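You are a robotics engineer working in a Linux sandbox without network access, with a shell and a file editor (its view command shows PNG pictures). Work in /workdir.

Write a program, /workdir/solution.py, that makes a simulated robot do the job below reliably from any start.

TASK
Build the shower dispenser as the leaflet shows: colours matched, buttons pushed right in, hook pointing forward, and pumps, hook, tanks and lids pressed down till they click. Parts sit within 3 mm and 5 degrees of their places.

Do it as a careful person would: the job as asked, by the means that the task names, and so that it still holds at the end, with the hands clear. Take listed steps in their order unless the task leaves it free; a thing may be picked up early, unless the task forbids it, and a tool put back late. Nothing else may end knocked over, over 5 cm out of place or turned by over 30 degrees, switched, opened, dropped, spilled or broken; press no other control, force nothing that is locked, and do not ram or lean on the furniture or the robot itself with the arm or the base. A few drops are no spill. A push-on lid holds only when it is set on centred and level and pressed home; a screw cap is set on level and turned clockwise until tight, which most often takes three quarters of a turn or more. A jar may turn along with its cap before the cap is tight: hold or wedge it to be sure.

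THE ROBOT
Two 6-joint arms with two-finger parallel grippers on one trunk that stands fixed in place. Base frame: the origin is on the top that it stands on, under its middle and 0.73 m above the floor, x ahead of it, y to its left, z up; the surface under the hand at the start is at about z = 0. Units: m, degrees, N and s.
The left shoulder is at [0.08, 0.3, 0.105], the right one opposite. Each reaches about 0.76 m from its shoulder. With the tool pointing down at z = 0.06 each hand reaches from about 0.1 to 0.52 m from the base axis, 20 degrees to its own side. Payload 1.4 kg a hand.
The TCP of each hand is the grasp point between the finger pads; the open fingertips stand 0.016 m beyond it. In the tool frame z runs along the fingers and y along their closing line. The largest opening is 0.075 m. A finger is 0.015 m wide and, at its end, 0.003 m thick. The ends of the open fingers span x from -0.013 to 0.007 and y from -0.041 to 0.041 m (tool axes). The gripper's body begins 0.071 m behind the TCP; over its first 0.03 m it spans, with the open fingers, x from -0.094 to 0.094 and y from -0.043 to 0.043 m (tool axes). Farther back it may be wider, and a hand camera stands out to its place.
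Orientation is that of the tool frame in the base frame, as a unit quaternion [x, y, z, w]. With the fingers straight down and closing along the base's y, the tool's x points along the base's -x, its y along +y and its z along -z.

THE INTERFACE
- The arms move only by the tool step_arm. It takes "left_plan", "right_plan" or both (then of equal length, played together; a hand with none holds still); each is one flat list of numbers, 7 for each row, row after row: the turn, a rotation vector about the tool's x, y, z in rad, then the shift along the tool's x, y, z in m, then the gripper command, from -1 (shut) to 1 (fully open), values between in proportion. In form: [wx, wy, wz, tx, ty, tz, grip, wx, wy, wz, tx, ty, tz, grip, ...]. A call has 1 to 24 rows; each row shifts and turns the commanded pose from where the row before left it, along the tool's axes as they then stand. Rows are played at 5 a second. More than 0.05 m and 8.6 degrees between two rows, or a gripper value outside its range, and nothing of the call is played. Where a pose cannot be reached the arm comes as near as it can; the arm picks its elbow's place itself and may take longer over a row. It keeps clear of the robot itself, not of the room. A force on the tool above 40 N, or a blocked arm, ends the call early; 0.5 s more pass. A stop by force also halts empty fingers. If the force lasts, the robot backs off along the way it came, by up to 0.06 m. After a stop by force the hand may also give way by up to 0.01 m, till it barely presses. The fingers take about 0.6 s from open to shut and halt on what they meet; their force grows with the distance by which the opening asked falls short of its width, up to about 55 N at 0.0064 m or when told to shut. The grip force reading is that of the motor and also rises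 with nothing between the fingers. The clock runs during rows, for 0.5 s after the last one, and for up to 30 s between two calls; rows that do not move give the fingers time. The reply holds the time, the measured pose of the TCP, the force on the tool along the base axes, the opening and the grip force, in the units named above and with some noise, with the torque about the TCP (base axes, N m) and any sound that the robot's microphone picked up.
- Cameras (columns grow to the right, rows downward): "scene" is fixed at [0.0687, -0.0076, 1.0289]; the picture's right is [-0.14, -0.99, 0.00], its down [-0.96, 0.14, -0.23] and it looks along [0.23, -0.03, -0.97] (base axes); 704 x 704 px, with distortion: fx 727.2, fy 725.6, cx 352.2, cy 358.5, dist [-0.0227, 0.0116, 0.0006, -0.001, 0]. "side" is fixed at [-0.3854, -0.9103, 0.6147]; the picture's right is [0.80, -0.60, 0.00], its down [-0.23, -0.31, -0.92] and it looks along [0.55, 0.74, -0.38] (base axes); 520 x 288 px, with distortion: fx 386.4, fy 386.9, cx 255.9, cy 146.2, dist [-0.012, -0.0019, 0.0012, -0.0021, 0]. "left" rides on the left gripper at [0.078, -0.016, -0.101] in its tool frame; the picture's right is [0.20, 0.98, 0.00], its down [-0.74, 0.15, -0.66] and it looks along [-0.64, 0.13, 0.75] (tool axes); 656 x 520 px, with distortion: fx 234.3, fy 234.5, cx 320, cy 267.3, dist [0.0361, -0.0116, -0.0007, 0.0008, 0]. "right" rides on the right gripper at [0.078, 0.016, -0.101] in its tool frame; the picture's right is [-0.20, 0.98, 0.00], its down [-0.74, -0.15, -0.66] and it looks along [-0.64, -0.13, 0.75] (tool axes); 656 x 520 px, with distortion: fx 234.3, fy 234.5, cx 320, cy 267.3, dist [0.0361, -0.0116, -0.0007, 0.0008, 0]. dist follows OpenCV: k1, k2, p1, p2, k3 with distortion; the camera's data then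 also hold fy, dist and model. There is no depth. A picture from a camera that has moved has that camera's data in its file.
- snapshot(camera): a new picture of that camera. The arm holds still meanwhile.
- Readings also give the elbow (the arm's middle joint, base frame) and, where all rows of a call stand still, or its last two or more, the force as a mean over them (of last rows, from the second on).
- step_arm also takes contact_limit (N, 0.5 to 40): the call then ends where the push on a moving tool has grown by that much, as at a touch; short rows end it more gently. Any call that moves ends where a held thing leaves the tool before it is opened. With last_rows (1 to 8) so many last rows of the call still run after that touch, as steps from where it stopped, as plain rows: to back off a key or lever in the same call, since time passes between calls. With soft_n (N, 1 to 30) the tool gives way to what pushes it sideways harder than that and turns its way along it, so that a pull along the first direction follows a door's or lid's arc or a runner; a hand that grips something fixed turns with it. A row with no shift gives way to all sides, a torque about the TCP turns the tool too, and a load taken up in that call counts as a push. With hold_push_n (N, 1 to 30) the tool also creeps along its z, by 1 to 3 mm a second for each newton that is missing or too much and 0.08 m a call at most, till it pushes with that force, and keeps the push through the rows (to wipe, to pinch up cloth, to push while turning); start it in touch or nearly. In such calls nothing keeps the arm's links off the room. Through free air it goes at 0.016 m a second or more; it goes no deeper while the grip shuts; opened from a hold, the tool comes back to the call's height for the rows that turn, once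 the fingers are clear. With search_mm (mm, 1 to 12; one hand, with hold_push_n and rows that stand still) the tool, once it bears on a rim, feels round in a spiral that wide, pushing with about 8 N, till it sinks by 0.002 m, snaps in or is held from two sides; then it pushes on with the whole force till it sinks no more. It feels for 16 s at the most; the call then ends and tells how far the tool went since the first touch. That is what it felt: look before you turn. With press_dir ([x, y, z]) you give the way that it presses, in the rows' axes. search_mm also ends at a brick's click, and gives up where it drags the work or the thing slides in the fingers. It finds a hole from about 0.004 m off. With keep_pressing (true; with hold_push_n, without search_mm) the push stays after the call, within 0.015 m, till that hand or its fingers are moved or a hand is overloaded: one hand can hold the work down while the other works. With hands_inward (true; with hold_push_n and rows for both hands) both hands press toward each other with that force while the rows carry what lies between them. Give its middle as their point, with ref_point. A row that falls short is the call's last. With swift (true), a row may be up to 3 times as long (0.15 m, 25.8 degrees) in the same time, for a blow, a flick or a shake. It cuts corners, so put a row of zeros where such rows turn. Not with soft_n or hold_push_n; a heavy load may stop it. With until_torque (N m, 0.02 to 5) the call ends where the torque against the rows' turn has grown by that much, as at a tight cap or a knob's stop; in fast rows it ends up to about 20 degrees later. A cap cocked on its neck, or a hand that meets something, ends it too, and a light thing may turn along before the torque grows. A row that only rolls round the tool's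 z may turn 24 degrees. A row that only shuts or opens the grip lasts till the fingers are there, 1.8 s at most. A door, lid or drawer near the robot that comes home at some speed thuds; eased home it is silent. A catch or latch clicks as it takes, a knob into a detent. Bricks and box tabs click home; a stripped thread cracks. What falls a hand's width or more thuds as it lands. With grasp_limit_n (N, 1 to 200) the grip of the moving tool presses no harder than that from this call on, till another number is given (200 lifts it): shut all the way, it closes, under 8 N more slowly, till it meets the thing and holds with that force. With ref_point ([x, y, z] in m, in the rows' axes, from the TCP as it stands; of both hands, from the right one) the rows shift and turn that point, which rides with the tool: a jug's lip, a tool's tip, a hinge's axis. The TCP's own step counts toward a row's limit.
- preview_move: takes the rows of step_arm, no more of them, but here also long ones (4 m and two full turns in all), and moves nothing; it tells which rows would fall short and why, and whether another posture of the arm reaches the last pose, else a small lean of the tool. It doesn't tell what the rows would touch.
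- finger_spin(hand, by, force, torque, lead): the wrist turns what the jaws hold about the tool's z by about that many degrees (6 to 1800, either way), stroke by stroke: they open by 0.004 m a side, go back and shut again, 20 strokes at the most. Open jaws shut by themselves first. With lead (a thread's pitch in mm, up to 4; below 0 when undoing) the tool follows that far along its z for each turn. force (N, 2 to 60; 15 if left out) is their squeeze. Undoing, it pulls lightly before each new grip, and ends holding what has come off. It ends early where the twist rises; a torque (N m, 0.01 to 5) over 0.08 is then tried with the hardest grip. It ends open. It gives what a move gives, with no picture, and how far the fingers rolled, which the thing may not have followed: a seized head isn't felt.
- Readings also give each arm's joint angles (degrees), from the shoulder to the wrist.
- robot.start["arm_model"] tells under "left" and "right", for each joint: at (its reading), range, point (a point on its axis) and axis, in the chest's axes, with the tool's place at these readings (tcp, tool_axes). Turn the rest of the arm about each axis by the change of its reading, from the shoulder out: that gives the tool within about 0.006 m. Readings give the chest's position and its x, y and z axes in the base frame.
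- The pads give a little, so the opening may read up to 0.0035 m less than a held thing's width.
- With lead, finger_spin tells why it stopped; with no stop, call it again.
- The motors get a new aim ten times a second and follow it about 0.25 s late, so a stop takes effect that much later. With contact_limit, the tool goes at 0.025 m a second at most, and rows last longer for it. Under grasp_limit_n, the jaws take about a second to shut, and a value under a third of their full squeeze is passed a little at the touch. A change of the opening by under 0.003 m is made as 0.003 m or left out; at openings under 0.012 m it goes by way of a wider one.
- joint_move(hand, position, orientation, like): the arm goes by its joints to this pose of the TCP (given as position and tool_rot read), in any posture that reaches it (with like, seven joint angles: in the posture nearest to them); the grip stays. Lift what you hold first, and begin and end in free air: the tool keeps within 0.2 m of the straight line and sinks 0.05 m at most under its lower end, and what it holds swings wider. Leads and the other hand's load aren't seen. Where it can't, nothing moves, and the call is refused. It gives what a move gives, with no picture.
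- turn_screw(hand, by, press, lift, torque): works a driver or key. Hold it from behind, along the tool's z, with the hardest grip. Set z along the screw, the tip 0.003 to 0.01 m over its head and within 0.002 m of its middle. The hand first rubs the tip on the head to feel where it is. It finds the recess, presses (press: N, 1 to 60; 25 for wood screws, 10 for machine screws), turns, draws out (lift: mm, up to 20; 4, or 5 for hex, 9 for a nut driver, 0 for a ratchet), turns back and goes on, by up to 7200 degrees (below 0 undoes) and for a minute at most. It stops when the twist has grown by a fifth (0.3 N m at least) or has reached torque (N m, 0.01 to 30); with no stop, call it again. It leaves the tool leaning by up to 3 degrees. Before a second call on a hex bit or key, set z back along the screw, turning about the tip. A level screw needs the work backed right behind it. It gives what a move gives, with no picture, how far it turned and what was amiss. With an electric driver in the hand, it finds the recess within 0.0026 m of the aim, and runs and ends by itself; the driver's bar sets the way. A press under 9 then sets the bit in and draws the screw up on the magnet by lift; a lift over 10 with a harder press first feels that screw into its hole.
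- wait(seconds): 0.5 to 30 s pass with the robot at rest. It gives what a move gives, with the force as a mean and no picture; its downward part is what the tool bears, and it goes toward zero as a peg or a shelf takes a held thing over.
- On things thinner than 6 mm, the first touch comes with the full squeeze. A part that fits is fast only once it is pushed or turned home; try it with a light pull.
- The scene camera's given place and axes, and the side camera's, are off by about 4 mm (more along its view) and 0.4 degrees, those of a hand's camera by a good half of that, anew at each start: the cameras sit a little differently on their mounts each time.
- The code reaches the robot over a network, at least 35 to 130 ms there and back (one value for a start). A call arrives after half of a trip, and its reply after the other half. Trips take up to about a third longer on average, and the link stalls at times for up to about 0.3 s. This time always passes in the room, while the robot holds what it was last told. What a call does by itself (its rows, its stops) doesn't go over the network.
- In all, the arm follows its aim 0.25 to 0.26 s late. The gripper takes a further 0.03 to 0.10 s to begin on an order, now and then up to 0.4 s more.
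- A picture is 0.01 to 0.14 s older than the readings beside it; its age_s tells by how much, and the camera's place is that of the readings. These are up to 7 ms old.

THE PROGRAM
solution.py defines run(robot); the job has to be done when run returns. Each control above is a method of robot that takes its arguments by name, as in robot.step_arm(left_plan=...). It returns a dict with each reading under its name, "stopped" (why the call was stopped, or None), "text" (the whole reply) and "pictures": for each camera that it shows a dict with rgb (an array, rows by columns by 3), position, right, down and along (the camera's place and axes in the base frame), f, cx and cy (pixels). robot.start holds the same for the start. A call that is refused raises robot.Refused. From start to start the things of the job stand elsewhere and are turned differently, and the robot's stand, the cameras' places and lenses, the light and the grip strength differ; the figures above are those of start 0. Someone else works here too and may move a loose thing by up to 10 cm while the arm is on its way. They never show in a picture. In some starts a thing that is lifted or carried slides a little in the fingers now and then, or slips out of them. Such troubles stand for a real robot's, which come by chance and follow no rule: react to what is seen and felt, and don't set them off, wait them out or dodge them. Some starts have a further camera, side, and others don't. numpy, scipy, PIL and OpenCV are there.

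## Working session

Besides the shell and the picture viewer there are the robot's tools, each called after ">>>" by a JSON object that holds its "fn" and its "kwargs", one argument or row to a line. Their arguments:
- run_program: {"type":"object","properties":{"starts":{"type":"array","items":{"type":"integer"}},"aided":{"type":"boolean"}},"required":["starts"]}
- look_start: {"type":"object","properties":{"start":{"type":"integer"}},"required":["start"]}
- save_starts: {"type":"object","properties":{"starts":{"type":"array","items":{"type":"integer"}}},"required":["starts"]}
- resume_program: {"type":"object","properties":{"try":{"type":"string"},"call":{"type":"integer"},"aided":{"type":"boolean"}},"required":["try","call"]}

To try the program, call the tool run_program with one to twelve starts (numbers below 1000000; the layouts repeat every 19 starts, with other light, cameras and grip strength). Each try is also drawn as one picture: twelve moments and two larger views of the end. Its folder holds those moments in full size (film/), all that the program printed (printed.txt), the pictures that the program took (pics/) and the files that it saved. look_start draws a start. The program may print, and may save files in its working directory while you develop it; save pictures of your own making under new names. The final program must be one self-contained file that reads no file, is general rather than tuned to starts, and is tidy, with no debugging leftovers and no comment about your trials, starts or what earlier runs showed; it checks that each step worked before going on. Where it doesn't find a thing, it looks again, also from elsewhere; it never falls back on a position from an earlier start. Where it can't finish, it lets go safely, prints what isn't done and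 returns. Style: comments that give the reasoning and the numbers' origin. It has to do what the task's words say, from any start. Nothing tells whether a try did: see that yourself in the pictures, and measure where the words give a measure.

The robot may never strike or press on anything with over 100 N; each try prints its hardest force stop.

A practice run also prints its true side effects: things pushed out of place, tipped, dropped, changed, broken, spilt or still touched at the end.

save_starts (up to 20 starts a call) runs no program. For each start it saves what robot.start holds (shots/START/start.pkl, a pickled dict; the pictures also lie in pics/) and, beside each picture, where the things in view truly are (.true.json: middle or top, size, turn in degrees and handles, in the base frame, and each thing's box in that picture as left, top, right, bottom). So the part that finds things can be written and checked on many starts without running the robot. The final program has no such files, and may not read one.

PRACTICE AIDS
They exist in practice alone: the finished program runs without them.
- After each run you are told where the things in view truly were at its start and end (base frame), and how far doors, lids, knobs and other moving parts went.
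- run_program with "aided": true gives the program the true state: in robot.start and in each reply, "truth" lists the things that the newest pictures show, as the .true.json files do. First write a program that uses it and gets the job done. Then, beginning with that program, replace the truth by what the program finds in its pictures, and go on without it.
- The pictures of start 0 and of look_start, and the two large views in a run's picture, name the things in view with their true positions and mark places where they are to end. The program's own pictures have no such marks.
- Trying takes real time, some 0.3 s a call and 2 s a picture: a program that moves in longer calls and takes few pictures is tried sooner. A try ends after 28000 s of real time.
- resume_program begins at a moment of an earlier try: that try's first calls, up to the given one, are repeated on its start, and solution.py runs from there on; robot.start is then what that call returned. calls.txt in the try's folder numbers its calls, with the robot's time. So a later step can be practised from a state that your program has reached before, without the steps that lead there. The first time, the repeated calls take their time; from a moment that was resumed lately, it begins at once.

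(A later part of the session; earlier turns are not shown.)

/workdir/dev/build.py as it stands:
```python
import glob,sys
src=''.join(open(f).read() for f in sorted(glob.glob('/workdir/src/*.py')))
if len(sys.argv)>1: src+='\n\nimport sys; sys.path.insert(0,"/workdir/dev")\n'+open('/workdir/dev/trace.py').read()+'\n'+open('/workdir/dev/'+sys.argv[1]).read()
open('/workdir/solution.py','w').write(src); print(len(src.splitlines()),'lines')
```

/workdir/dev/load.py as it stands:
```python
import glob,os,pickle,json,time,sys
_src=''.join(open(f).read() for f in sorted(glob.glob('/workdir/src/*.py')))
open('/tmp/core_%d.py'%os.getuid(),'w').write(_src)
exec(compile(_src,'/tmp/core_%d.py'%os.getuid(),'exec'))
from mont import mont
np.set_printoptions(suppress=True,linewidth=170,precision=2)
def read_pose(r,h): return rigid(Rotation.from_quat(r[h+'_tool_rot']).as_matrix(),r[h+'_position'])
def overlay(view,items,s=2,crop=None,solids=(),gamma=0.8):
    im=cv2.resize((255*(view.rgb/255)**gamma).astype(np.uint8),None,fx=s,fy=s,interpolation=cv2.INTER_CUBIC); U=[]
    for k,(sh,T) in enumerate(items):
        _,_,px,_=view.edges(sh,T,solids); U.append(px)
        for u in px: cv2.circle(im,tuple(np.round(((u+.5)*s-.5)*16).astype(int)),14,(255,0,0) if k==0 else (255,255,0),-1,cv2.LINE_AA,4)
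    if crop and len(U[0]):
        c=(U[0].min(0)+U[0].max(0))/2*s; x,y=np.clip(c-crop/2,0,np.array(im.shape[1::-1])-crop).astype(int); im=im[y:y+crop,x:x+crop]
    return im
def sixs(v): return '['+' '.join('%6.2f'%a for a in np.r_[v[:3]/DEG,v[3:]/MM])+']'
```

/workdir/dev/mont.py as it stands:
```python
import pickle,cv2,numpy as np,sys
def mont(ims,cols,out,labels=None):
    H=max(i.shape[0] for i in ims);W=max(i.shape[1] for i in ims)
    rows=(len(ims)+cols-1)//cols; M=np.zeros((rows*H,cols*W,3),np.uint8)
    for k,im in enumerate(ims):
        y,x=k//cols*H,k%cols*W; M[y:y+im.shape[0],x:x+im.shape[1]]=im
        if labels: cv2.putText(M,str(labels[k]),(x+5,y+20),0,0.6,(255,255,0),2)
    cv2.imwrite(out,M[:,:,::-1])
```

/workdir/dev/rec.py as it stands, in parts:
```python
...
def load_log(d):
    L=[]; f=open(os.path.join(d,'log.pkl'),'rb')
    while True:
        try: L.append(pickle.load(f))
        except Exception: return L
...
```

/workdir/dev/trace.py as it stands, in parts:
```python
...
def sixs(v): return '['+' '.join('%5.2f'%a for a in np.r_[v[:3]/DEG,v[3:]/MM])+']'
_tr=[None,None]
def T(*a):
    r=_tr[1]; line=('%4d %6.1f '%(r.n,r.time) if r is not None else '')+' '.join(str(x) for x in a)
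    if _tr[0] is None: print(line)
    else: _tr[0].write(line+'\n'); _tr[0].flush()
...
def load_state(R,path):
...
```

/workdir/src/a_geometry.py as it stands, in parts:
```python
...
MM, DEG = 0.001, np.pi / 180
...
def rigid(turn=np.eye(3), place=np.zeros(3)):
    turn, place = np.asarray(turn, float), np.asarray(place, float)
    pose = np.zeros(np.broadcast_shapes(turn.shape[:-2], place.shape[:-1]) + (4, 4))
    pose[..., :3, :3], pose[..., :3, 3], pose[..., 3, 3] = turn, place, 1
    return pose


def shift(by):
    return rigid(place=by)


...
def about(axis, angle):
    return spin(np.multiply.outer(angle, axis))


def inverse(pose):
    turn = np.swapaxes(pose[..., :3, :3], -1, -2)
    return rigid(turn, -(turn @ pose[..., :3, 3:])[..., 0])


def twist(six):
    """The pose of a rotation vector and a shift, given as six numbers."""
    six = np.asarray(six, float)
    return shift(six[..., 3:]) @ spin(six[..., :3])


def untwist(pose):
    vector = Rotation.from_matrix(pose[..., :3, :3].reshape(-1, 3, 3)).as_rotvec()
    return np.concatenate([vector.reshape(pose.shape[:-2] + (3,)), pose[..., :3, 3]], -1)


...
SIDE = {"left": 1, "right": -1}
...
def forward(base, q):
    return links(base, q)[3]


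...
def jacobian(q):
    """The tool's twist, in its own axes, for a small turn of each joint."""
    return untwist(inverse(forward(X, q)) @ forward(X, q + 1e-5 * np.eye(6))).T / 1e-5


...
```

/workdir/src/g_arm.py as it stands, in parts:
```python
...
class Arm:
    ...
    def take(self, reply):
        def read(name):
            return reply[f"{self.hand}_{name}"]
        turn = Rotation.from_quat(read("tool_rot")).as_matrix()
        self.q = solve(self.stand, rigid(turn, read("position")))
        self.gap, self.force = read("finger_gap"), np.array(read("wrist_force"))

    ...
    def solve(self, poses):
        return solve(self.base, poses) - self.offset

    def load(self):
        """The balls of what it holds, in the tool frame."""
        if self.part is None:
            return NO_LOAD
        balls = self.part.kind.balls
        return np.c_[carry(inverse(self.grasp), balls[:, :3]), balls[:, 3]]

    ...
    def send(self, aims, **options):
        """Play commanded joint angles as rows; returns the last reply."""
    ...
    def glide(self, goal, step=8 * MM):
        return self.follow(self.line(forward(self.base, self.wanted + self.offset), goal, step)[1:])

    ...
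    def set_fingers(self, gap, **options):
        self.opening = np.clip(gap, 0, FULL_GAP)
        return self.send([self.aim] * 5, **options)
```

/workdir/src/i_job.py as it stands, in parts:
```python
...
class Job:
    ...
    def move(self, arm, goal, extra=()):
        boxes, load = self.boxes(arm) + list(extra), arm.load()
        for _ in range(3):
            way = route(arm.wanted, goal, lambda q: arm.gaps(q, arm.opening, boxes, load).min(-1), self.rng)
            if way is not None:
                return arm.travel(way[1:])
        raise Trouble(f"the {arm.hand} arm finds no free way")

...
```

```bash
cd /workdir && cat runs/010_start21/trace.txt | cut -c1-200; cat shots/2/pics/000_scene.true.json | python3 -c "
import json,sys
d=json.load(sys.stdin); print({k:v for k,v in d.items() if k!='things'})
for t in d['things']: print(t)"
```

```text
  38    0.0 pose [ 46.7   -6.47 125.33  16.81   4.25   0.76]
  47  141.4 A mean [-0.14 -0.7  -0.58 -0.85  0.41 -0.36] sd [0.14 0.14 0.15 0.25 0.24 0.11] xyz [ 6.31  1.58 10.41] [0.34 0.79 0.62]
  54  153.9 B mean [-0.28 -0.63 -0.71 -0.74  0.4  -0.38] sd [0.24 0.23 0.31 0.32 0.37 0.14] xyz [ 7.08  1.09 10.6 ] [0.71 1.18 0.8 ]
  61  179.1 C mean [ 0.19 -0.62 -0.64 -0.87  0.47 -0.08] sd [0.22 0.04 0.1  0.17 0.21 0.17] xyz [ 4.96  3.42 10.36] [0.72 0.82 0.41]
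  68  194.5 D mean [ 0.34 -0.51 -0.9  -0.6   0.97  0.1 ] sd [0.18 0.09 0.22 0.29 0.17 0.11] xyz [ 5.34  3.36 10.82] [1.31 0.68 1.3 ]
  75  208.4 D2 mean [ 0.25 -0.45 -0.76 -0.93  1.03  0.1 ] sd [0.26 0.25 0.28 0.47 0.39 0.2 ] xyz [ 6.26  3.18 10.39] [0.98 1.11 0.61]
  82  237.8 E1 mean [ 0.4  -0.3  -0.1  -0.29  0.04  0.11] sd [0.16 0.35 0.35 0.55 0.23 0.11] xyz [-0.02  2.09  3.25] [2.26 2.09 4.75]
  89  274.4 E2 mean [ 0.53 -0.59 -0.48 -0.64  0.51  0.07] sd [0.15 0.2  0.15 0.25 0.22 0.1 ] xyz [2.35 3.89 8.48] [1.1 0.9 0.5]
  90  276.0 pulse 1 1.0 [ 0.56 -0.12  0.13 -0.11  0.58  0.03]
  91  277.6 pulse 1 1.0 [ 0.24 -0.01 -0.11  0.21  0.37  0.09]
  92  279.2 pulse 1 -1.0 [ 0.28 -0.03 -0.17  0.21  0.06 -0.14]
  93  280.8 pulse 1 1.3 [ 0.6  -0.03  0.03  0.17  0.58 -0.03]
  94  282.4 pulse 1 1.3 [ 0.31  0.06 -0.13  0.18  0.08  0.  ]
  95  284.0 pulse 1 -1.3 [ 0.13 -0.11 -0.14 -0.04 -0.12 -0.12]
  96  285.6 pulse 1 1.6 [0.15 0.11 0.03 0.31 0.14 0.05]
  97  287.2 pulse 1 1.6 [-0.04  0.13 -0.06  0.04 -0.11 -0.1 ]
  98  288.8 pulse 1 -1.6 [-0.07 -0.07  0.02 -0.42 -0.15 -0.14]
  99  290.4 pulse 1 1.9 [ 0.16  0.04  0.2   0.22  0.11 -0.04]
 100  292.0 pulse 1 1.9 [ 0.2   0.1  -0.12  0.51  0.27  0.05]
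 101  293.6 pulse 1 -1.9 [ 0.1  -0.53  0.   -0.24  0.19  0.09]
 102  295.2 pulse 1 2.2 [ 0.4   0.77  0.03 -0.05  0.54  0.1 ]
 103  296.8 pulse 1 2.2 [ 0.55  0.98 -0.16  0.33  0.61  0.3 ]
 104  298.4 pulse 1 -2.2 [ 0.35 -0.09 -0.42 -0.36 -0.01 -0.14]
 105  299.9 pulse 1 2.5 [0.42 0.35 0.29 0.22 0.26 0.26]
 106  301.5 pulse 1 2.5 [0.68 0.35 0.54 0.11 0.58 0.29]
 107  303.1 pulse 1 -2.5 [ 0.42 -0.62 -0.18 -0.22  0.04  0.  ]
 108  304.7 pulse 1 3 [0.64 0.77 0.29 0.31 0.55 0.47]
 109  306.3 pulse 1 3 [0.53 0.55 0.46 0.22 0.37 0.32]
 110  307.9 pulse 1 -3 [ 0.4  -0.58 -0.31 -0.42  0.07 -0.01]
 111  309.7 pulse 2 1.0 [ 0.7  -0.08  0.16 -0.11  0.43  0.25]
 112  311.5 pulse 2 1.0 [0.41 0.03 0.24 0.17 0.19 0.32]
 113  313.3 pulse 2 -1.0 [ 0.29 -0.07  0.11 -0.14 -0.18 -0.21]
 114  315.1 pulse 2 1.3 [ 0.51  0.12 -0.02  0.41  0.36  0.37]
 115  316.9 pulse 2 1.3 [0.37 0.01 0.28 0.06 0.21 0.26]
 116  318.7 pulse 2 -1.3 [ 0.41 -0.16 -0.08 -0.29  0.17 -0.09]
 117  320.5 pulse 2 1.6 [0.77 0.16 0.36 0.27 0.38 0.27]
 118  322.4 pulse 2 1.6 [0.45 0.23 0.13 0.36 0.31 0.29]
 119  324.1 pulse 2 -1.6 [ 0.46 -0.37 -0.41  0.16  0.11 -0.09]
 120  325.9 pulse 2 1.9 [ 0.59  0.15  0.4  -0.05  0.53  0.39]
 121  327.7 pulse 2 1.9 [0.34 0.23 0.37 0.1  0.5  0.23]
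 122  329.5 pulse 2 -1.9 [ 0.29 -0.14 -0.53 -0.24  0.1  -0.08]
 123  331.3 pulse 2 2.2 [0.39 0.89 0.21 0.42 0.38 0.16]
 124  333.1 pulse 2 2.2 [0.22 0.26 0.17 0.07 0.41 0.19]
 125  334.9 pulse 2 -2.2 [ 0.21 -0.12 -0.33 -0.57 -0.21 -0.28]
 126  336.7 pulse 2 2.5 [ 0.37  0.34  0.27  0.18  0.33 -0.03]
 127  338.5 pulse 2 2.5 [ 0.48  0.18 -0.06  0.12  0.81  0.16]
 128  340.3 pulse 2 -2.5 [ 0.25 -0.19 -0.67 -0.22 -0.04 -0.05]
 129  342.1 pulse 2 3 [0.95 0.67 0.35 0.19 1.19 0.42]
 130  343.9 pulse 2 3 [0.79 0.17 0.06 0.03 1.26 0.22]
 131  345.7 pulse 2 -3 [ 0.57 -0.87 -0.73 -0.27  0.04  0.08]
 132  346.7 jm [ 0.19  0.76 -0.14  0.74  0.5   0.45]
 133  347.5 jm [-0.75 -1.48 -1.27 -1.45 -0.63 -0.68]
 134  348.3 jm [0.4  0.73 1.09 0.75 0.61 0.59]
 135  349.2 jm [-0.35 -1.41 -1.43 -1.08  0.2  -0.29]
 135  349.2 pose [58.3  20.93 91.04 60.96  6.04 36.81]
 143  368.6 A mean [ 0.04 -0.11  0.1  -0.16  0.12  0.22] sd [0.1  0.11 0.22 0.13 0.13 0.18] xyz [-0.79  0.89  0.22] [0.4  0.76 0.93]
 150  381.1 B mean [-0.04 -0.28  0.23 -0.29 -0.08 -0.02] sd [0.11 0.21 0.29 0.15 0.11 0.14] xyz [-0.75  0.75  0.68] [0.7  1.09 0.98]
 157  406.3 C mean [ 0.12 -0.06 -0.03 -0.02  0.01  0.23] sd [0.09 0.21 0.38 0.34 0.11 0.15] xyz [-1.46  1.29  0.52] [0.58 0.62 1.  ]
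 164  421.8 D mean [ 0.03  0.4  -0.65  0.63 -0.31  0.11] sd [0.09 0.22 0.27 0.17 0.1  0.12] xyz [-1.78  1.4   0.45] [0.66 0.73 0.5 ]
 171  435.8 D2 mean [-0.11  0.34 -0.84  0.83 -0.59 -0.36] sd [0.03 0.19 0.22 0.13 0.1  0.1 ] xyz [-1.52  1.13  1.71] [0.33 0.56 0.81]
 178  463.7 E1 mean [-0.3   0.36 -0.63  0.6  -0.42 -0.4 ] sd [0.09 0.17 0.18 0.14 0.04 0.08] xyz [-0.08  0.21  0.67] [0.79 0.47 0.91]
 185  500.1 E2 mean [-0.38  0.39 -0.95  0.95 -0.45 -0.44] sd [0.11 0.09 0.26 0.26 0.06 0.07] xyz [ 0.3  -0.02  1.91] [0.62 0.39 0.95]
 187  504.1   glide [ 0.38 -2.39  4.61] F [-0.7  0.1  2.1]
 188  505.5 press (0, 0, -8) [ 0.96 -1.11  0.43] lag [ 0.41  0.57  1.21 -1.88  0.08  0.49] [ 0.1 -0.4  1.6] [-0.1, -0.01, -0.08]
 189  506.9 press (0, 0, -12) [ 1.24 -0.32 -2.96] lag [ 0.39  0.62  1.33 -1.88  0.12  0.47] [0.5 0.4 0.8] [-0.03, -0.02, -0.01]
 190  508.3 press (0, 0, -16) [ 1.64  0.28 -3.55] lag [ 0.37  0.98  1.7  -2.36  0.09  0.45] [-1.6 -0.1  6.7] [0.09, -0.4, 0.03]
 191  509.7 press (0, 0, -20) [ 1.33  0.88 -4.05] lag [ 0.35  1.18  2.27 -3.17  0.25  0.43] [-0.8 -0.2  6.8] [0.1, -0.33, 0.01]
 192  511.1 press (4, 0, -20) [ 2.24  0.48 -4.05] lag [-0.01  1.61  1.65 -2.98  0.25 -0.03] [-2.2 -0.2  7.8] [0.17, -0.54, -0.02]
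 193  512.5 press (-4, 0, -20) [ 0.12  1.58 -4.92] lag [ 0.62  1.14  2.22 -2.56  0.21  0.84] [1.4 2.4 7.2] [0.04, -0.26, 0.05]
 194  513.9 press (0, 4, -20) [ 0.42  1.28 -4.74] lag [ 0.53  1.91  1.09 -2.61  0.19  0.72] [-3.9 -4.3  6.4] [0.31, -0.48, 0.0]
 195  515.3 press (0, -4, -20) [ 1.33  0.78 -5.12] lag [-0.02  0.85  2.56 -2.71  0.27  0.06] [0.5 2.7 8.4] [0.06, -0.37, 0.0]
 196  516.7 press (0, 0, -24) [ 0.22  1.48 -5.22] lag [ 0.14  1.84  2.12 -3.26  0.27  0.33] [-0.8 -0.9  8.8] [0.18, -0.41, 0.01]
 197  518.1 press (0, 0, -12) [ 0.63  1.08 -4.72] lag [ 0.23  0.91  0.61 -0.82  0.27  0.42] [-3.1 -2.6  4.1] [0.15, -0.19, 0.0]
 198  520.1   glide [2.98 0.67 2.  ] F [ 2.7  4.5 -1.2]
 200  524.5   glide [-0.02 -1.87  1.17] F [-1.   0.2  2.2]
 201  525.9 press (0, 0, -8) [ 1.27  0.11 -1.6 ] lag [ 0.37  0.43  1.42 -2.07  0.72  0.33] [-0.4 -0.1  1.8] [-0.05, 0.1, -0.02]
 202  527.3 press (0, 0, -12) [ 2.06  0.89 -4.68] lag [ 0.42  0.61  1.33 -1.76  0.71  0.31] [-0.7 -0.3  2. ] [-0.12, 0.08, -0.04]
 203  528.6 press (0, 0, -16) [ 2.25  1.88 -5.26] lag [ 0.36  1.1   1.66 -2.23  0.71  0.23] [-1.1 -0.9  6. ] [-0.1, 0.07, 0.0]
 204  530.0 press (0, 0, -20) [ 2.35  1.88 -5.55] lag [ 0.34  1.67  2.1  -3.15  0.64  0.23] [-2.7 -1.8  9.7] [-0.12, 0.14, -0.02]
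 205  531.4 press (4, 0, -20) [ 3.14  1.95 -5.55] lag [-0.01  2.06  1.79 -3.27  0.95  0.17] [-5.2 -1.9 12.1] [-0.15, 0.02, -0.1]
 206  532.8 press (-4, 0, -20) [ 1.01  2.87 -5.34] lag [ 0.49  1.58  1.93 -2.22  0.47  0.98] [-0.3 -2.   9.3] [-0.1, 0.17, 0.11]
 207  534.2 press (0, 4, -20) [ 2.12  2.87 -5.64] lag [ 0.42  2.6   1.   -2.45  0.45  0.74] [-4.2 -6.8  9.7] [0.14, 0.0, -0.01]
 208  535.6 press (0, -4, -20) [ 2.94  2.36 -5.54] lag [-0.19  0.99  2.5  -2.49  0.19 -0.08] [-2.2  0.4  8. ] [-0.18, -0.01, -0.1]
 209  537.0 press (0, 0, -24) [ 2.94  2.66 -5.84] lag [ 0.24  2.28  2.34 -3.56  0.43  0.29] [-4.5 -5.1 12.4] [-0.09, 0.1, -0.05]
 210  538.4 press (0, 0, -12) [ 2.84  2.17 -4.94] lag [ 0.33  0.78  0.76 -0.55  0.54  0.33] [-2.6 -2.5  2.3] [0.08, -0.17, -0.07]
 211  540.2   glide [ 2.19 -0.18  3.65] F [-0.5  0.5 -3.7]
 213  546.4   glide [ 0.06 -2.07  1.51] F [ 0.5 -0.3  1.8]
 214  547.8 press (0, 0, -8) [ 0.52 -0.78 -1.35] lag [ 0.78  0.87  1.5  -2.87  0.78  0.46] [ 0.3 -0.7  2.4] [-0.08, 0.05, -0.05]
 215  549.2 press (0, 0, -12) [ 0.1  -0.5  -5.54] lag [ 0.67  0.91  1.44 -2.84  0.74  0.47] [ 0.5 -0.3  1.6] [-0.05, 0.05, 0.0]
 216  550.6 press (0, 0, -16) [ 1.37  0.58 -7.5 ] lag [ 0.68  1.16  1.51 -2.65  0.66  0.49] [ 1.  -1.2  2.7] [-0.1, 0.11, 0.04]
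 217  552.0 press (0, 0, -20) [ 1.75  1.76 -8.08] lag [ 0.59  1.65  1.96 -3.35  0.66  0.36] [-0.6 -5.9  8.5] [-0.09, 0.12, 0.09]
 218  553.4 press (4, 0, -20) [ 3.06  0.65 -8.38] lag [ 0.2   2.28  1.44 -3.5   0.44  0.04] [-6.4 -6.1 10.4] [-0.1, 0.02, -0.14]
 219  554.7 press (-4, 0, -20) [ 1.54  1.65 -8.13] lag [ 1.19  1.24  2.03 -2.64  0.68  0.71] [ 1.7 -3.1  8.4] [-0.11, 0.13, 0.04]
 220  556.1 press (0, 4, -20) [ 1.54  1.85 -8.33] lag [ 0.95  2.67  0.96 -3.03  0.55  0.51] [-3.  -9.6  9.5] [0.01, 0.02, 0.03]
 221  557.5 press (0, -4, -20) [ 3.25  0.62 -8.14] lag [ 0.32  1.04  2.03 -2.38  0.42 -0.24] [-1.2  2.   5.1] [-0.17, 0.01, -0.1]
 222  558.9 press (0, 0, -24) [ 1.83  1.52 -8.62] lag [ 0.65  2.72  1.77 -3.63  0.7   0.23] [-3.4 -6.9 13.5] [-0.19, 0.01, -0.09]
 223  560.3 press (0, 0, -12) [ 1.65  1.24 -7.04] lag [ 0.73  0.62  0.4  -0.32  0.83  0.31] [ 0.9 -0.1 -1.6] [0.12, -0.05, 0.02]
 224  562.3   glide [ 1.99 -0.11  3.11] F [ 0.5 -0.1 -3.4]
{'time_s': 0.0}
{'name': 'blue push button', 'centre': [0.274, -0.345, 0.019], 'size': [0.036, 0.038, 0.022], 'yaw': 6.0, 'tilt': 32, 'foot_top_z': [-0.001, 0.039], 'box': [469, 238, 499, 266]}
{'name': 'pink push button', 'centre': [0.234, 0.187, 0.023], 'size': [0.036, 0.038, 0.022], 'yaw': -90.0, 'tilt': 0, 'foot_top_z': [0.012, 0.034], 'box': [213, 417, 245, 448]}
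{'name': 'green push button', 'centre': [0.237, 0.285, 0.023], 'size': [0.036, 0.038, 0.022], 'yaw': -90.0, 'tilt': 0, 'foot_top_z': [0.012, 0.034], 'box': [159, 447, 191, 478]}
{'name': 'pump unit', 'centre': [0.293, 0.221, 0.024], 'size': [0.024, 0.024, 0.046], 'yaw': -171.0, 'tilt': 90, 'foot_top_z': [0.01, 0.038], 'box': [180, 399, 208, 425]}
{'name': 'blue shampoo tank', 'centre': [0.432, -0.167, 0.039], 'size': [0.054, 0.054, 0.095], 'yaw': -2.0, 'tilt': 90, 'foot_top_z': [0.012, 0.066], 'box': [317, 197, 381, 255]}
{'name': 'blue tank lid', 'centre': [0.322, 0.33, 0.021], 'size': [0.054, 0.054, 0.018], 'yaw': -90.0, 'tilt': 0, 'foot_top_z': [0.012, 0.03], 'box': [105, 412, 148, 452]}
{'name': 'pump unit', 'centre': [0.333, 0.265, 0.024], 'size': [0.024, 0.024, 0.046], 'yaw': -88.0, 'tilt': 90, 'foot_top_z': [0.009, 0.039], 'box': [145, 392, 169, 420]}
{'name': 'pink conditioner tank', 'centre': [0.448, 0.263, 0.039], 'size': [0.054, 0.054, 0.095], 'yaw': -11.0, 'tilt': 90, 'foot_top_z': [0.012, 0.066], 'box': [100, 312, 148, 379]}
{'name': 'pink tank lid', 'centre': [0.412, -0.275, 0.021], 'size': [0.054, 0.054, 0.018], 'yaw': -90.0, 'tilt': 0, 'foot_top_z': [0.012, 0.03], 'box': [387, 190, 427, 228]}
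{'name': 'pump unit', 'centre': [0.426, -0.351, 0.017], 'size': [0.024, 0.024, 0.046], 'yaw': -142.0, 'tilt': 75, 'foot_top_z': [-0.005, 0.039], 'box': [427, 174, 445, 194]}
{'name': 'green body wash tank', 'centre': [0.412, 0.158, 0.039], 'size': [0.054, 0.054, 0.095], 'yaw': -44.0, 'tilt': 90, 'foot_top_z': [0.012, 0.066], 'box': [161, 297, 217, 365]}
{'name': 'green tank lid', 'centre': [0.325, -0.235, 0.021], 'size': [0.054, 0.054, 0.018], 'yaw': 149.0, 'tilt': 0, 'foot_top_z': [0.012, 0.03], 'box': [399, 244, 431, 275]}
{'name': 'flannel hook', 'centre': [0.254, -0.186, 0.02], 'size': [0.016, 0.049, 0.047], 'yaw': -158.0, 'tilt': 90, 'foot_top_z': [0.012, 0.028], 'box': [396, 289, 421, 325]}
{'name': 'small yellow t-shirt', 'centre': [0.407, 0.529, 0.028], 'corners': [[0.412, 0.629, 0.038], [0.316, 0.607, 0.013], [0.391, 0.418, 0.011], [0.524, 0.481, 0.007]], 'top_z': 0.073, 'own_corners': [[0.344, 0.547, 0.002], [0.373, 0.46, 0.002], [0.403, 0.433, 0.001], [0.363, 0.611, 0.001]], 'lies_open': 0.2, 'neck': [0.507, 0.508, 0.002], 'box': [-13, 380, 28, 518]}
{'name': 'brown work board', 'centre': [0.322, 0.025, 0.01], 'size': [0.72, 0.28, 0.02], 'yaw': -90.0, 'tilt': 0, 'foot_top_z': [0.0, 0.02], 'box': [73, 175, 507, 508]}
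{'name': 'dispenser body', 'centre': [0.318, 0.012, 0.057], 'size': [0.222, 0.081, 0.09], 'yaw': -90.0, 'tilt': 0, 'foot_top_z': [0.012, 0.102], 'box': [218, 276, 362, 390]}
```

```bash
cd /workdir/dev && cat > t25.py <<'E'
from load import *
import rec
def series(d,hand,start=None):
    L=rec.load_log(d); stand=np.array([0.06,0.3*SIDE[hand],0.105]); C=read_pose(L[0][2],hand) if start is None else start; out=[]; n0=L[0][1].get('n0',0)
    for n,(nm,k,r) in enumerate(L):
        moved=False
        if nm=='step_arm' and hand+'_plan' in k:
            moved=True
            for row in np.reshape(k[hand+'_plan'],(-1,7)): C=C@twist(row[:6])
            if 'hold_push_n' in k: break
        if nm=='joint_move' and k['hand']==hand: C=rigid(Rotation.from_quat(k['orientation']).as_matrix(),k['position']); moved=True
        if moved:
            P=read_pose(r,hand); q=solve(stand,P); a=solve(stand,C); R=P[:3,:3]
            tau=-jacobian(q).T@np.r_[R.T@r[hand+'_torque'],R.T@r[hand+'_wrist_force']]
            out.append(np.r_[n+n0,q,a-q,tau])
    return np.array(out)
if __name__=='__main__':
  for d,h,lo in (('009_start21','left',0),('009_start21','right',0),('010_start21','right',132),('007_start19','left',0),('007_start19','right',0)):
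    S=series('../runs/'+d,h); S=S[S[:,0]>=lo]; print(d,h,len(S))
    for j in range(6):
        A=np.c_[S[:,13+j],np.ones(len(S))]; c=np.linalg.lstsq(A,S[:,7+j],rcond=None)[0]; res=S[:,7+j]-A@c
        print('  j%d K=%.1f off %.2f deg res %.2f deg; lag sd %.2f'%(j,1/c[0],c[1]/DEG,res.std()/DEG,S[:,7+j].std()/DEG))
  S=series('../runs/010_start21','right'); K=np.array([80,80,80,10,10,10])
  for s in S[(S[:,0]>=132)][::3]: print(int(s[0]),s[7:13]/DEG,(s[7:13]-s[13:]/K)/DEG)
E
python3 t25.py
```

```text
009_start21 left 48
  j0 K=76.0 off 0.24 deg res 0.35 deg; lag sd 0.50
  j1 K=479.0 off 0.44 deg res 0.39 deg; lag sd 0.39
  j2 K=135.7 off 0.04 deg res 0.41 deg; lag sd 0.55
  j3 K=-3204.4 off -0.39 deg res 0.47 deg; lag sd 0.47
  j4 K=57.6 off -0.24 deg res 0.66 deg; lag sd 0.68
  j5 K=22.4 off 0.05 deg res 0.39 deg; lag sd 0.54
009_start21 right 46
  j0 K=143.1 off -0.05 deg res 0.21 deg; lag sd 0.25
  j1 K=150.9 off 0.15 deg res 0.48 deg; lag sd 0.56
  j2 K=195.1 off 0.24 deg res 0.44 deg; lag sd 0.55
  j3 K=-165.3 off -0.44 deg res 0.53 deg; lag sd 0.57
  j4 K=-30.8 off -0.16 deg res 0.43 deg; lag sd 0.49
  j5 K=62.4 off 0.08 deg res 0.39 deg; lag sd 0.40
010_start21 right 93
  j0 K=93.8 off 0.22 deg res 0.30 deg; lag sd 0.37
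  j1 K=104.1 off 0.26 deg res 0.64 deg; lag sd 0.90
  j2 K=85.9 off 0.68 deg res 0.46 deg; lag sd 0.94
  j3 K=-56.6 off -1.20 deg res 1.21 deg; lag sd 1.35
  j4 K=-79.9 off 0.23 deg res 0.47 deg; lag sd 0.48
  j5 K=-415.3 off 0.14 deg res 0.46 deg; lag sd 0.46
007_start19 left 14
  j0 K=146.9 off -0.04 deg res 0.22 deg; lag sd 0.29
  j1 K=169.7 off 0.39 deg res 0.37 deg; lag sd 0.41
  j2 K=101.5 off 0.25 deg res 0.28 deg; lag sd 0.53
  j3 K=-67.3 off -0.45 deg res 0.29 deg; lag sd 0.48
  j4 K=-24.8 off -0.28 deg res 0.36 deg; lag sd 0.47
  j5 K=20.1 off 0.04 deg res 0.30 deg; lag sd 0.43
007_start19 right 11
  j0 K=180.7 off 0.01 deg res 0.26 deg; lag sd 0.28
  j1 K=142.8 off 0.21 deg res 0.50 deg; lag sd 0.54
  j2 K=715.4 off -0.07 deg res 0.29 deg; lag sd 0.31
  j3 K=2209.8 off 0.05 deg res 0.42 deg; lag sd 0.42
  j4 K=-35.5 off 0.01 deg res 0.47 deg; lag sd 0.51
  j5 K=55.6 off 0.20 deg res 0.35 deg; lag sd 0.38
132 [-0.19 -0.76  0.14 -0.74 -0.5  -0.45] [ 0.19 -0.7  -0.66 -5.23 -2.18  0.11]
135 [ 0.35  1.41  1.43  1.08 -0.2   0.29] [-0.17 -0.3  -0.27 -2.66  0.86 -0.72]
138 [-0.08  0.69 -0.81  0.78 -0.49 -0.39] [ 0.1   1.15  0.39  7.21 -0.82 -0.82]
141 [-0.27  0.8  -0.96  0.89 -0.43 -0.47] [-0.    1.29  0.39  8.04 -0.97 -0.92]
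144 [-0.38  1.05 -0.5   0.67 -0.45 -0.29] [-0.21  1.3   0.63  7.64 -1.12 -0.33]
147 [-0.07  1.12 -1.14  1.01 -0.5  -0.36] [-0.19  1.54 -0.06  6.61  0.4  -1.01]
150 [-0.18  0.51 -0.45  0.58 -0.5  -0.49] [-0.3   0.54 -0.13  2.81  0.21 -0.74]
153 [-0.34  0.73 -0.45  0.68 -0.53 -0.51] [-0.14  1.01  0.39  5.25 -1.13 -0.52]
156 [-0.25  0.66 -0.36  0.43 -0.27 -0.56] [-0.34  1.12  0.85  6.85  0.17 -0.94]
159 [ 0.06 -0.71  0.88 -0.51  0.38 -0.05] [ 0.18 -0.82  0.44 -3.23 -0.08  0.4 ]
162 [-0.06 -0.02  0.16 -0.4   0.46  0.05] [-0.21  0.25  0.5   0.54  1.05 -0.35]
165 [ 0.06 -0.27  0.87 -0.93  0.39  0.18] [ 0.16 -0.41  0.63 -1.85 -0.07  0.49]
168 [ 0.14 -0.05  0.76 -0.94  0.66  0.47] [ 0.1  -0.16  0.5  -2.18  0.37  0.75]
171 [ 0.09 -0.61  1.17 -0.95  0.65  0.31] [-0.01 -0.52  1.07 -2.21  0.98  0.25]
174 [ 0.32 -0.34  0.56 -0.52  0.42  0.44] [ 0.31 -0.21  0.87  0.86  0.44  0.28]
177 [ 0.38 -0.28  0.77 -0.87  0.35  0.5 ] [ 0.46 -0.21  0.6  -2.45 -0.02  0.98]
180 [ 0.55 -0.46  0.85 -0.76  0.52  0.43] [ 0.6  -0.19  1.41  1.89  0.38  0.17]
183 [ 0.26 -0.42  0.99 -1.04  0.42  0.37] [ 0.24 -0.25  1.19 -0.48  0.35  0.43]
186 [ 0.2  -0.93  1.29 -0.66 -0.27  0.07] [ 0.16 -0.91  0.66 -5.94  0.19  0.46]
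189 [ 0.39  0.62  1.33 -1.88  0.12  0.47] [ 0.34  0.43  1.08 -2.46  0.42  0.52]
192 [-0.01  1.61  1.65 -2.98  0.25 -0.03] [ 0.35 -0.24  0.58 -1.61  0.16  0.43]
195 [-0.02  0.85  2.56 -2.71  0.27  0.06] [ 0.22 -1.2   0.62 -5.6   0.16  0.46]
198 [ 0.16 -1.16  0.68 -0.25 -0.22  0.28] [ 0.22 -1.03 -0.2  -7.8  -0.57  0.74]
201 [ 0.37  0.43  1.42 -2.07  0.72  0.33] [ 0.41  0.14  1.14 -2.12  0.4   0.56]
204 [ 0.34  1.67  2.1  -3.15  0.64  0.23] [ 0.59 -0.04  0.71 -3.76  0.19  0.42]
207 [ 0.42  2.6   1.   -2.45  0.45  0.74] [0.33 0.96 0.62 1.59 1.48 0.56]
210 [ 0.33  0.78  0.76 -0.55  0.54  0.33] [0.44 0.39 0.96 1.7  0.8  0.47]
213 [ 0.44  0.74  1.33 -2.34  0.31  0.68] [ 0.31  0.42  0.89 -3.52  1.05  0.66]
216 [ 0.68  1.16  1.51 -2.65  0.66  0.49] [ 0.38  0.74  1.01 -3.62  1.53  0.64]
219 [ 1.19  1.24  2.03 -2.64  0.68  0.71] [ 0.53 -0.27  0.35 -6.98  2.4   1.54]
222 [ 0.65  2.72  1.77 -3.63  0.7   0.23] [ 0.35  0.52  0.28 -5.28  0.72  0.67]
```

```bash
cd /workdir && cat > dev/x4.py <<'E'
KJ=np.array([80,80,80,10,10,10.])
def run(robot):
    R=Rec(robot,38); _tr[:]=[open('trace.txt','w'),R]; job=load_state(R,'/workdir/runs/009_start21/st/state_38.pkl')
    out=[]
    def jm(arm,q):
        P=forward(arm.stand,q); r=R.joint_move(hand=arm.hand,position=P[:3,3].tolist(),orientation=Rotation.from_matrix(P[:3,:3]).as_quat().tolist()); arm.take(r); arm.aim=q.copy(); arm.wanted=q.copy(); T('jm',(arm.aim-arm.q)/DEG)
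    def cycle(arm,q,tag):
        o=[]
        for sg in (1,-1,1,-1):
            arm.send([q-sg*3*DEG]*3+list(np.linspace(q-sg*3*DEG,q,4))+[q]*2); o.append(arm.aim-arm.q)
        o=np.array(o)/DEG; T(tag,'mid',o.mean(0),'half',(o[0]+o[2]-o[1]-o[3])/4)
    try:
        arm=job.arms[1]; B=job.bench.body
        r=robot.preview_move(right_plan=[0,0,0,0,0,0,1]); T(r['text']); R.n+=1
        r=robot.preview_move(right_plan=[0,0,0,0,0,1.5,1]); T(r['text']); R.n+=1
        for lean,roll in ((0,0),(35,0),(45,90)):
            tool=B@shift([-0.09,-0.06,0.012+0.022])@about(Z,0.7)@about(Y,np.pi-lean*DEG)@about(Z,roll*DEG)
            q=arm.solve(shift(0.05*Z)@tool); T('pose',q/DEG)
            arm.opening=0.03; job.move(arm,q); cycle(arm,q,'open')
            jm(arm,q); cycle(arm,q,'synced')
            arm.set_fingers(0,grasp_limit_n=20); cycle(arm,q,'shut')
            arm.glide(tool); arm.glide(shift(-5*MM*Z)@tool,2*MM)
            P0=arm.tool(); q0=arm.wanted
            for F in (3,6,10,15,20,25,30,34,38,20,0):
                J=jacobian(q0+arm.offset); d=J[3:].T@(P0[:3,:3].T@(-F*Z))/KJ
                try: arm.send(list(np.linspace(arm.aim,q0+d,4)[1:])+[q0+d]*3)
                except Trouble as e: T(e); break
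                T('press',F,sixs(np.r_[untwist(inverse(P0)@arm.tool())[:3],arm.tool()[:3,3]-P0[:3,3]]),'lag',(arm.aim-arm.q)/DEG,arm.force,R.last[arm.hand+'_torque'])
                out.append((arm.q,arm.aim,arm.force,R.last[arm.hand+'_torque']))
            arm.glide(shift(0.05*Z)@tool); cycle(arm,q,'after'); jm(arm,q)
            arm.glide(shift(-5*MM*Z)@tool)
            r=R.step_arm(right_plan=[0,0,0,0,0,0,-1]*12,hold_push_n=20,press_dir=(tool[:3,:3].T@-Z).tolist()); arm.take(r); T('hold',arm.tool()[:3,3]/MM,arm.force)
            try: jm(arm,arm.q); T('released',arm.tool()[:3,3]/MM,arm.force)
            except R.Refused as e: T('refused',e); jm(arm,q)
            arm.glide(shift(0.05*Z)@tool)
    except Exception: T(traceback.format_exc()); print('failed')
    pickle.dump(out,open('press.pkl','wb'))
E
python3 dev/build.py x4.py
```

```text
1682 lines
```

>>> {"fn": "resume_program", "kwargs": {
  "try": "009_start21",
  "call": 38,
  "aided": true
}}

```text
start 21: the program ran to its end; ended at 355 s after 110 calls; force stops 1, the hardest at 40 N; side effects: none; picture: runs/011_start21/film.png
truly, at the start (base frame, m): blue push button middle [0.274, -0.345, 0.019], turned 6.0 degrees; pink push button middle [0.234, 0.187, 0.023], turned -90.0 degrees; green push button middle [0.237, 0.285, 0.023], turned -90.0 degrees; pump unit middle [0.293, 0.221, 0.024], turned -171.0 degrees; blue shampoo tank middle [0.432, -0.167, 0.039], turned -2.0 degrees; blue tank lid middle [0.322, 0.33, 0.021], turned -90.0 degrees; pump unit middle [0.333, 0.265, 0.024], turned -88.0 degrees; pink conditioner tank middle [0.448, 0.263, 0.039], turned -11.0 degrees; pink tank lid middle [0.412, -0.275, 0.021], turned -90.0 degrees; pump unit middle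 [0.426, -0.351, 0.017], turned -142.0 degrees; green body wash tank middle [0.412, 0.158, 0.039], turned -44.0 degrees; green tank lid middle [0.325, -0.235, 0.021], turned 149.0 degrees; flannel hook middle [0.254, -0.186, 0.02], turned -158.0 degrees; small yellow t-shirt middle [0.407, 0.529, 0.028], its own corners (two of the hem, then the upper outer ends) [[0.344, 0.547, 0.002], [0.373, 0.46, 0.002], [0.403, 0.433, 0.001], [0.363, 0.611, 0.001]], the middle of its top edge [0.507, 0.508, 0.002], 20% lying open; brown work board middle [0.322, 0.025, 0.01], turned -90.0 degrees; dispenser body middle [0.318, 0.012, 0.057], turned -90.0 degrees
truly, at the end (base frame, m): blue push button middle [0.273, -0.348, 0.018], turned 3.0 degrees; pink push button middle [0.234, 0.187, 0.023], turned -90.0 degrees; green push button middle [0.237, 0.285, 0.023], turned -90.0 degrees; pump unit middle [0.293, 0.221, 0.024], turned -171.0 degrees; blue shampoo tank middle [0.432, -0.167, 0.039], turned -2.0 degrees; blue tank lid middle [0.322, 0.33, 0.021], turned -90.0 degrees; pump unit middle [0.333, 0.265, 0.024], turned -88.0 degrees; pink conditioner tank middle [0.448, 0.263, 0.039], turned -11.0 degrees; pink tank lid middle [0.412, -0.275, 0.021], turned -90.0 degrees; pump unit middle [0.426, -0.352, 0.017], turned -142.0 degrees; green body wash tank middle [0.412, 0.158, 0.039], turned -44.0 degrees; green tank lid middle [0.325, -0.235, 0.021], turned 149.0 degrees; flannel hook middle [0.254, -0.186, 0.02], turned -158.0 degrees; dispenser body middle [0.318, 0.012, 0.057], turned -90.0 degrees; brown work board middle [0.322, 0.025, 0.01], turned -90.0 degrees; dispenser leaflet middle [0.592, 0.025, 0.133], turned -90.0 degrees
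truly, parts that move: teal gift box inner wall turns from 90 (shut) to 0 (open) degrees: -0 at the start, -0 to -0 on the way, -0 at the end
```

```bash
cd /workdir && cat runs/011_start21/trace.txt | cut -c1-260
```

```text
  38    0.0 every row is in reach
  39    0.0 right hand would fall short: row 1 (row 1: the arm is stretched; short by 0.94 m and 0.0 degrees; no clear posture reaches the last pose from here)
  40    0.0 pose [53.84 17.41 93.6  69.46 -0.54  9.87]
  46  136.5 open mid [-0.18 -0.12 -0.11 -0.04 -0.03 -0.25] half [0.27 0.59 0.53 0.6  0.64 0.35]
  47  137.3 jm [-0.27 -0.97 -0.24 -0.7  -0.66 -0.56]
  51  147.7 synced mid [ 0.01 -0.17 -0.17  0.04 -0.02  0.07] half [0.22 0.6  0.48 0.72 0.73 0.39]
  52  150.7   fingers 0.0 -> 0.0 42.3
  56  161.0 shut mid [ 0.15 -0.05  0.13 -0.31 -0.03  0.26] half [0.34 0.52 0.6  0.57 0.77 0.37]
  57  163.2   glide [ 0.63 -1.81  1.21] F [-0.1  0.2  2.1]
  58  164.6   glide [ 0.32 -2.54  1.21] F [-0.9  0.   2.5]
  59  166.4 press 3 [ 0.07 -0.22  0.11  0.80  0.60 -1.29] lag [-0.23  0.83  0.14 -0.65 -0.66  0.11] [-1.5 -0.4  2.2] [-0.11, -0.05, 0.0]
  60  168.2 press 6 [-0.04 -0.25  0.11  1.00  1.10 -1.79] lag [-0.2   1.36  0.56 -1.25 -0.41  0.14] [1.  1.5 7.4] [0.02, -0.33, 0.06]
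  61  170.0 press 10 [-0.04 -0.25  0.11  0.90  1.20 -2.19] lag [-0.21  2.15  1.07 -2.16 -0.21  0.13] [-2.3 -0.8  7.8] [0.21, -0.5, 0.05]
  62  171.8 press 15 [-0.00 -0.36  0.22  1.10  1.50 -2.89] lag [-0.21  3.14  1.66 -3.17 -0.03  0.02] [-2.1 -2.2 12.9] [0.36, -0.61, 0.05]
  63  173.6 press 20 [-0.00 -0.36  0.22  1.10  1.70 -3.39] lag [-0.22  4.1   2.33 -4.32  0.22  0.02] [-3.5 -3.9 16.1] [0.55, -0.92, 0.02]
  64  175.4 press 25 [-0.00 -0.36  0.22  1.10  1.90 -4.09] lag [-0.23  5.04  2.98 -5.43  0.46  0.01] [-3.6 -1.7 22.9] [0.59, -1.08, 0.03]
  65  177.2 press 30 [ 0.36 -0.37  0.11  1.39  1.89 -4.80] lag [-0.36  5.9   3.72 -6.65  0.36 -0.01] [-3.2 -1.3 26.3] [0.67, -1.2, -0.03]
  66  179.0 press 34 [ 0.83  0.03  0.21  0.48  0.79 -8.13] lag [-0.52  6.32  3.97 -7.42  0.2  -0.28] [-2.6 -1.3 26.8] [0.42, -0.87, 0.02]
  67  180.8 press 38 [ 0.87  0.28  0.21 -0.13 -0.12 -9.24] lag [-0.49  7.04  4.34 -8.39  0.42 -0.25] [-4.7 -2.  31.1] [0.52, -0.96, 0.06]
  68  182.6 press 20 [ 0.46 -0.69  0.26  1.10  2.01 -4.19] lag [-0.5   4.18  2.08 -3.95 -0.32 -0.3 ] [-0.8 -1.2 18.7] [-0.01, -0.06, 0.01]
  69  184.4 press 0 [ 0.18 -0.55  0.11  0.70  1.61 -1.69] lag [-0.43  0.3  -0.43  0.46 -0.99 -0.1 ] [-2.2 -0.9  0.6] [0.05, -0.32, -0.04]
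  70  186.6   glide [ 0.67 -1.11 -1.42] F [ 0.4 -1.  -1.8]
  74  196.9 after mid [ 0.08 -0.09 -0.16 -0.17 -0.05  0.1 ] half [0.26 0.83 0.28 0.58 0.7  0.44]
  75  197.8 jm [-0.27 -0.99 -0.24 -0.83 -0.7  -0.3 ]
  76  199.9   glide [ 0.21 -0.94 -0.49] F [1.  0.5 2. ]
  77  202.9 hold [230.6  -44.59  26.06] [ 1.8  2.8 20.2]
  78  203.8 jm [-0.04  0.19  0.16 -0.41 -0.1  -0.  ]
  78  203.8 released [230.3  -45.08  27.85] [0.3 1.1 2.7]
  79  206.2   glide [ 1.71 -0.7  -0.89] F [-1.4  0.  -2.1]
  79  206.2 pose [ 59.53 -12.38 128.8   30.64  10.56  12.22]
  84  219.1 open mid [ 0.01 -0.22  0.11  0.04 -0.04 -0.02] half [0.17 0.58 0.28 0.73 0.59 0.38]
  85  219.9 jm [-0.34 -0.59 -0.29 -0.84 -0.79 -0.6 ]
  89  230.3 synced mid [-0.    0.2  -0.28 -0.08 -0.04  0.11] half [0.23 0.6  0.49 0.69 0.65 0.37]
  90  233.3   fingers 0.0 -> 0.0 0.0
  94  243.7 shut mid [-0.2   0.26 -0.66  0.27 -0.21 -0.15] half [0.24 0.56 0.39 0.73 0.62 0.49]
  95  245.9   glide [-1.53 -1.43 -1.41] F [-1.   0.1  1.9]
  96  247.3   glide [-0.64 -0.05  0.5 ] F [-1.   0.3  2.8]
  97  249.1 press 3 [-0.24  0.29 -0.04 -0.60 -0.40 -0.50] lag [-0.52  0.58  0.86  1.1  -0.84 -0.69] [-1.4 -1.1  3.9] [0.08, -0.13, -0.1]
  98  250.9 press 6 [-0.25  0.34 -0.10 -1.00 -0.60 -0.91] lag [-0.56  1.21  1.45  2.79 -1.13 -0.67] [0.5 0.7 5.9] [-0.05, 0.0, -0.08]
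  99  252.7 press 10 [-0.32  0.54 -0.08 -1.30 -1.41 -1.71] lag [-0.43  2.01  2.26  4.96 -1.35 -0.61] [-1.8 -1.4  9.2] [0.16, -0.06, -0.05]
 100  254.5 press 15 [-0.43  1.15 -0.23 -2.40 -2.50 -2.83] lag [-0.33  2.87  3.52  7.24 -1.52 -0.49] [-1.2 -1.  14.1] [0.08, -0.16, -0.03]
 101  255.7   TEXT right hand out of reach, approached as far as the arm can: row 3 (row 3: the arm would meet the robot's body; short by 0.004 m and 1.0 degrees)
 101  255.7 press 20 [-0.43  1.41 -0.35 -3.11 -3.91 -4.24] lag [-0.27  3.91  4.4  10.01 -1.92 -0.37] [-0.8  4.  16.7] [0.0, -0.11, -0.1]
 102  256.5   TEXT right hand out of reach, approached as far as the arm can: row 1 (row 1: the arm would meet the robot's body; short by 0.007 m and 2.0 degrees)
 102  256.5 press 25 [-0.43  1.41 -0.35 -3.01 -3.71 -4.04] lag [-0.27  4.91  5.62 12.72 -2.43 -0.36] [-0.5  2.2 17.4] [-0.04, -0.07, -0.04]
 103  257.3   TEXT right hand out of reach, approached as far as the arm can: row 1 (row 1: the arm would meet the robot's body; short by 0.008 m and 2.0 degrees)
 103  257.3 press 30 [-0.43  1.41 -0.35 -3.01 -3.71 -4.04] lag [-0.26  5.94  6.77 15.48 -2.93 -0.36] [-0.3  2.8 17.9] [-0.01, -0.07, -0.03]
 104  258.1   TEXT right hand out of reach, approached as far as the arm can: row 1 (row 1: the arm would meet the robot's body; short by 0.007 m and 1.0 degrees)
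 104  258.1 press 34 [-0.43  1.41 -0.35 -3.01 -3.71 -4.04] lag [-0.26  6.76  7.69 17.69 -3.34 -0.35] [ 0.1  2.8 17.8] [-0.04, -0.07, -0.03]
 105  258.9   TEXT right hand out of reach, approached as far as the arm can: row 1 (row 1: the arm would meet the robot's body; short by 0.006 m and 1.0 degrees)
 105  258.9 press 38 [-0.43  1.41 -0.35 -3.21 -3.91 -4.24] lag [-0.27  7.62  8.52 19.94 -3.75 -0.36] [ 0.8  2.6 17.8] [0.05, -0.05, -0.02]
 106  260.7 press 20 [-0.80  0.02 -0.13 -1.01 -0.83  0.13] lag [-0.26  4.62  4.3  10.87 -1.96 -0.28] [ 1.1  3.7 -0.3] [0.02, 0.01, -0.07]
 107  262.5 press 0 [-4.11 -15.93  2.48 26.21 39.52 58.41] lag [-0.54  5.29  1.16 10.17 -1.42  0.38] [-0.2 -0.4 -1.8] [-0.01, 0.09, 0.01]
 108  264.7   glide [16.36 29.34 65.49] F [ 1.   0.2 -1.8]
 112  274.8 after mid [-1.22  7.99 -0.15 10.45 -2.47  0.35] half [0.28 0.36 0.69 0.79 0.61 0.55]
 113  275.7 jm [-0.2   0.25 -0.54  0.42 -0.53  0.22]
 114  277.9   glide [-0.86 -1.27  0.28] F [-0.3 -0.4  2.4]
 115  280.9 hold [229.93 -45.54  26.44] [-5.9 -7.8 22.2]
 116  281.8 jm [-0.14  0.4   0.19 -0.33 -0.11 -0.04]
 116  281.8 released [229.72 -44.94  28.95] [ 0.7 -0.4  3.5]
 117  284.1   glide [0.3  1.3  0.86] F [-0.5  0.1 -3.1]
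 117  284.1 pose [ 52.63 -29.1  151.6   13.68   8.41  95.01]
 122  298.7 open mid [-0.06 -0.16 -0.17  0.23  0.01 -0.03] half [0.1  0.37 0.22 0.85 0.41 0.33]
 123  299.5 jm [-0.22 -0.39 -0.43 -0.46 -0.52 -0.31]
 127  309.9 synced mid [-0.01 -0.04 -0.29  0.12  0.04 -0.  ] half [0.21 0.5  0.37 0.7  0.47 0.54]
 128  313.3   fingers 0.0 -> 0.0 0.0
 132  323.7 shut mid [-0.   -0.28  0.02 -0.08 -0.03 -0.  ] half [0.52 0.43 0.52 0.63 0.85 0.71]
 133  325.9   glide [ 0.44 -0.06 -2.83] F [-0.7 -0.4  1.6]
 134  327.3   glide [ 0.52 -0.18 -1.72] F [-1.5  0.1  2.8]
 135  329.1 press 3 [ 0.29  0.06 -0.85 -1.62 -0.55 -1.92] lag [-0.1  -0.05  0.91  2.66 -0.1  -0.7 ] [-1.2 -2.4  2.4] [0.09, -0.07, -0.03]
 136  330.9 press 6 [ 0.50 -0.07 -0.80 -1.60 -1.35 -2.53] lag [-0.05  0.58  1.71  5.42  0.06 -1.28] [-0.7  1.9  6. ] [-0.03, -0.02, -0.11]
 137  332.7 press 10 [ 0.92 -0.16 -1.16 -2.59 -2.52 -4.26] lag [-0.09  1.35  2.73  9.08  0.34 -1.72] [0.7 1.6 8. ] [0.09, -0.04, -0.03]
 138  335.0   TEXT stops so far: 1 | stopped in row 6 (right hand): the arm was blocked (hand on something outside); the commanded pose is now the measured one
 138  335.0 the right arm was stopped: stopped in row 6 (right hand): the arm was blocked (hand on something outside); the commanded pose is now the measured one
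 139  337.2   TEXT stops so far: 1
 139  337.2   glide [ -3.31  -5.35 -10.39] F [-0.3  1.1 -2.5]
 140  339.8   TEXT stops so far: 1
 141  342.4   TEXT stops so far: 1
 142  345.0   TEXT stops so far: 1
 143  347.6   TEXT stops so far: 1
 143  347.6 after mid [-0.13 -1.54  0.45 -2.17 -0.18  0.83] half [0.34 0.28 0.46 0.72 0.61 0.56]
 144  348.4   TEXT stops so far: 1
 144  348.4 jm [-0.23 -0.41  0.07 -1.01 -0.57 -0.04]
 145  350.6   TEXT stops so far: 1
 145  350.6   glide [ 0.7  -1.15 -2.12] F [-0.8  1.   2.7]
 146  351.6   TEXT stops so far: 2, the hardest at 40 N | stopped in row 3 (right hand): the force on the tool passed its limit at 40 N (the readings are from after the stop); the commanded pose is now the measured one
 146  351.6 hold [231.36 -44.65  26.14] [-0.5 -0.2  1.1]
 147  352.4   TEXT stops so far: 2, the hardest at 40 N
 147  352.4 jm [ 0.    0.03  0.01 -0.04  0.    0.  ]
 147  352.4 released [231.36 -44.65  26.24] [-1.3 -0.6  1.4]
 148  354.8   TEXT stops so far: 2, the hardest at 40 N
 148  354.8   glide [-0.63  0.61  1.13] F [ 2.  -0.1 -3.6]
```

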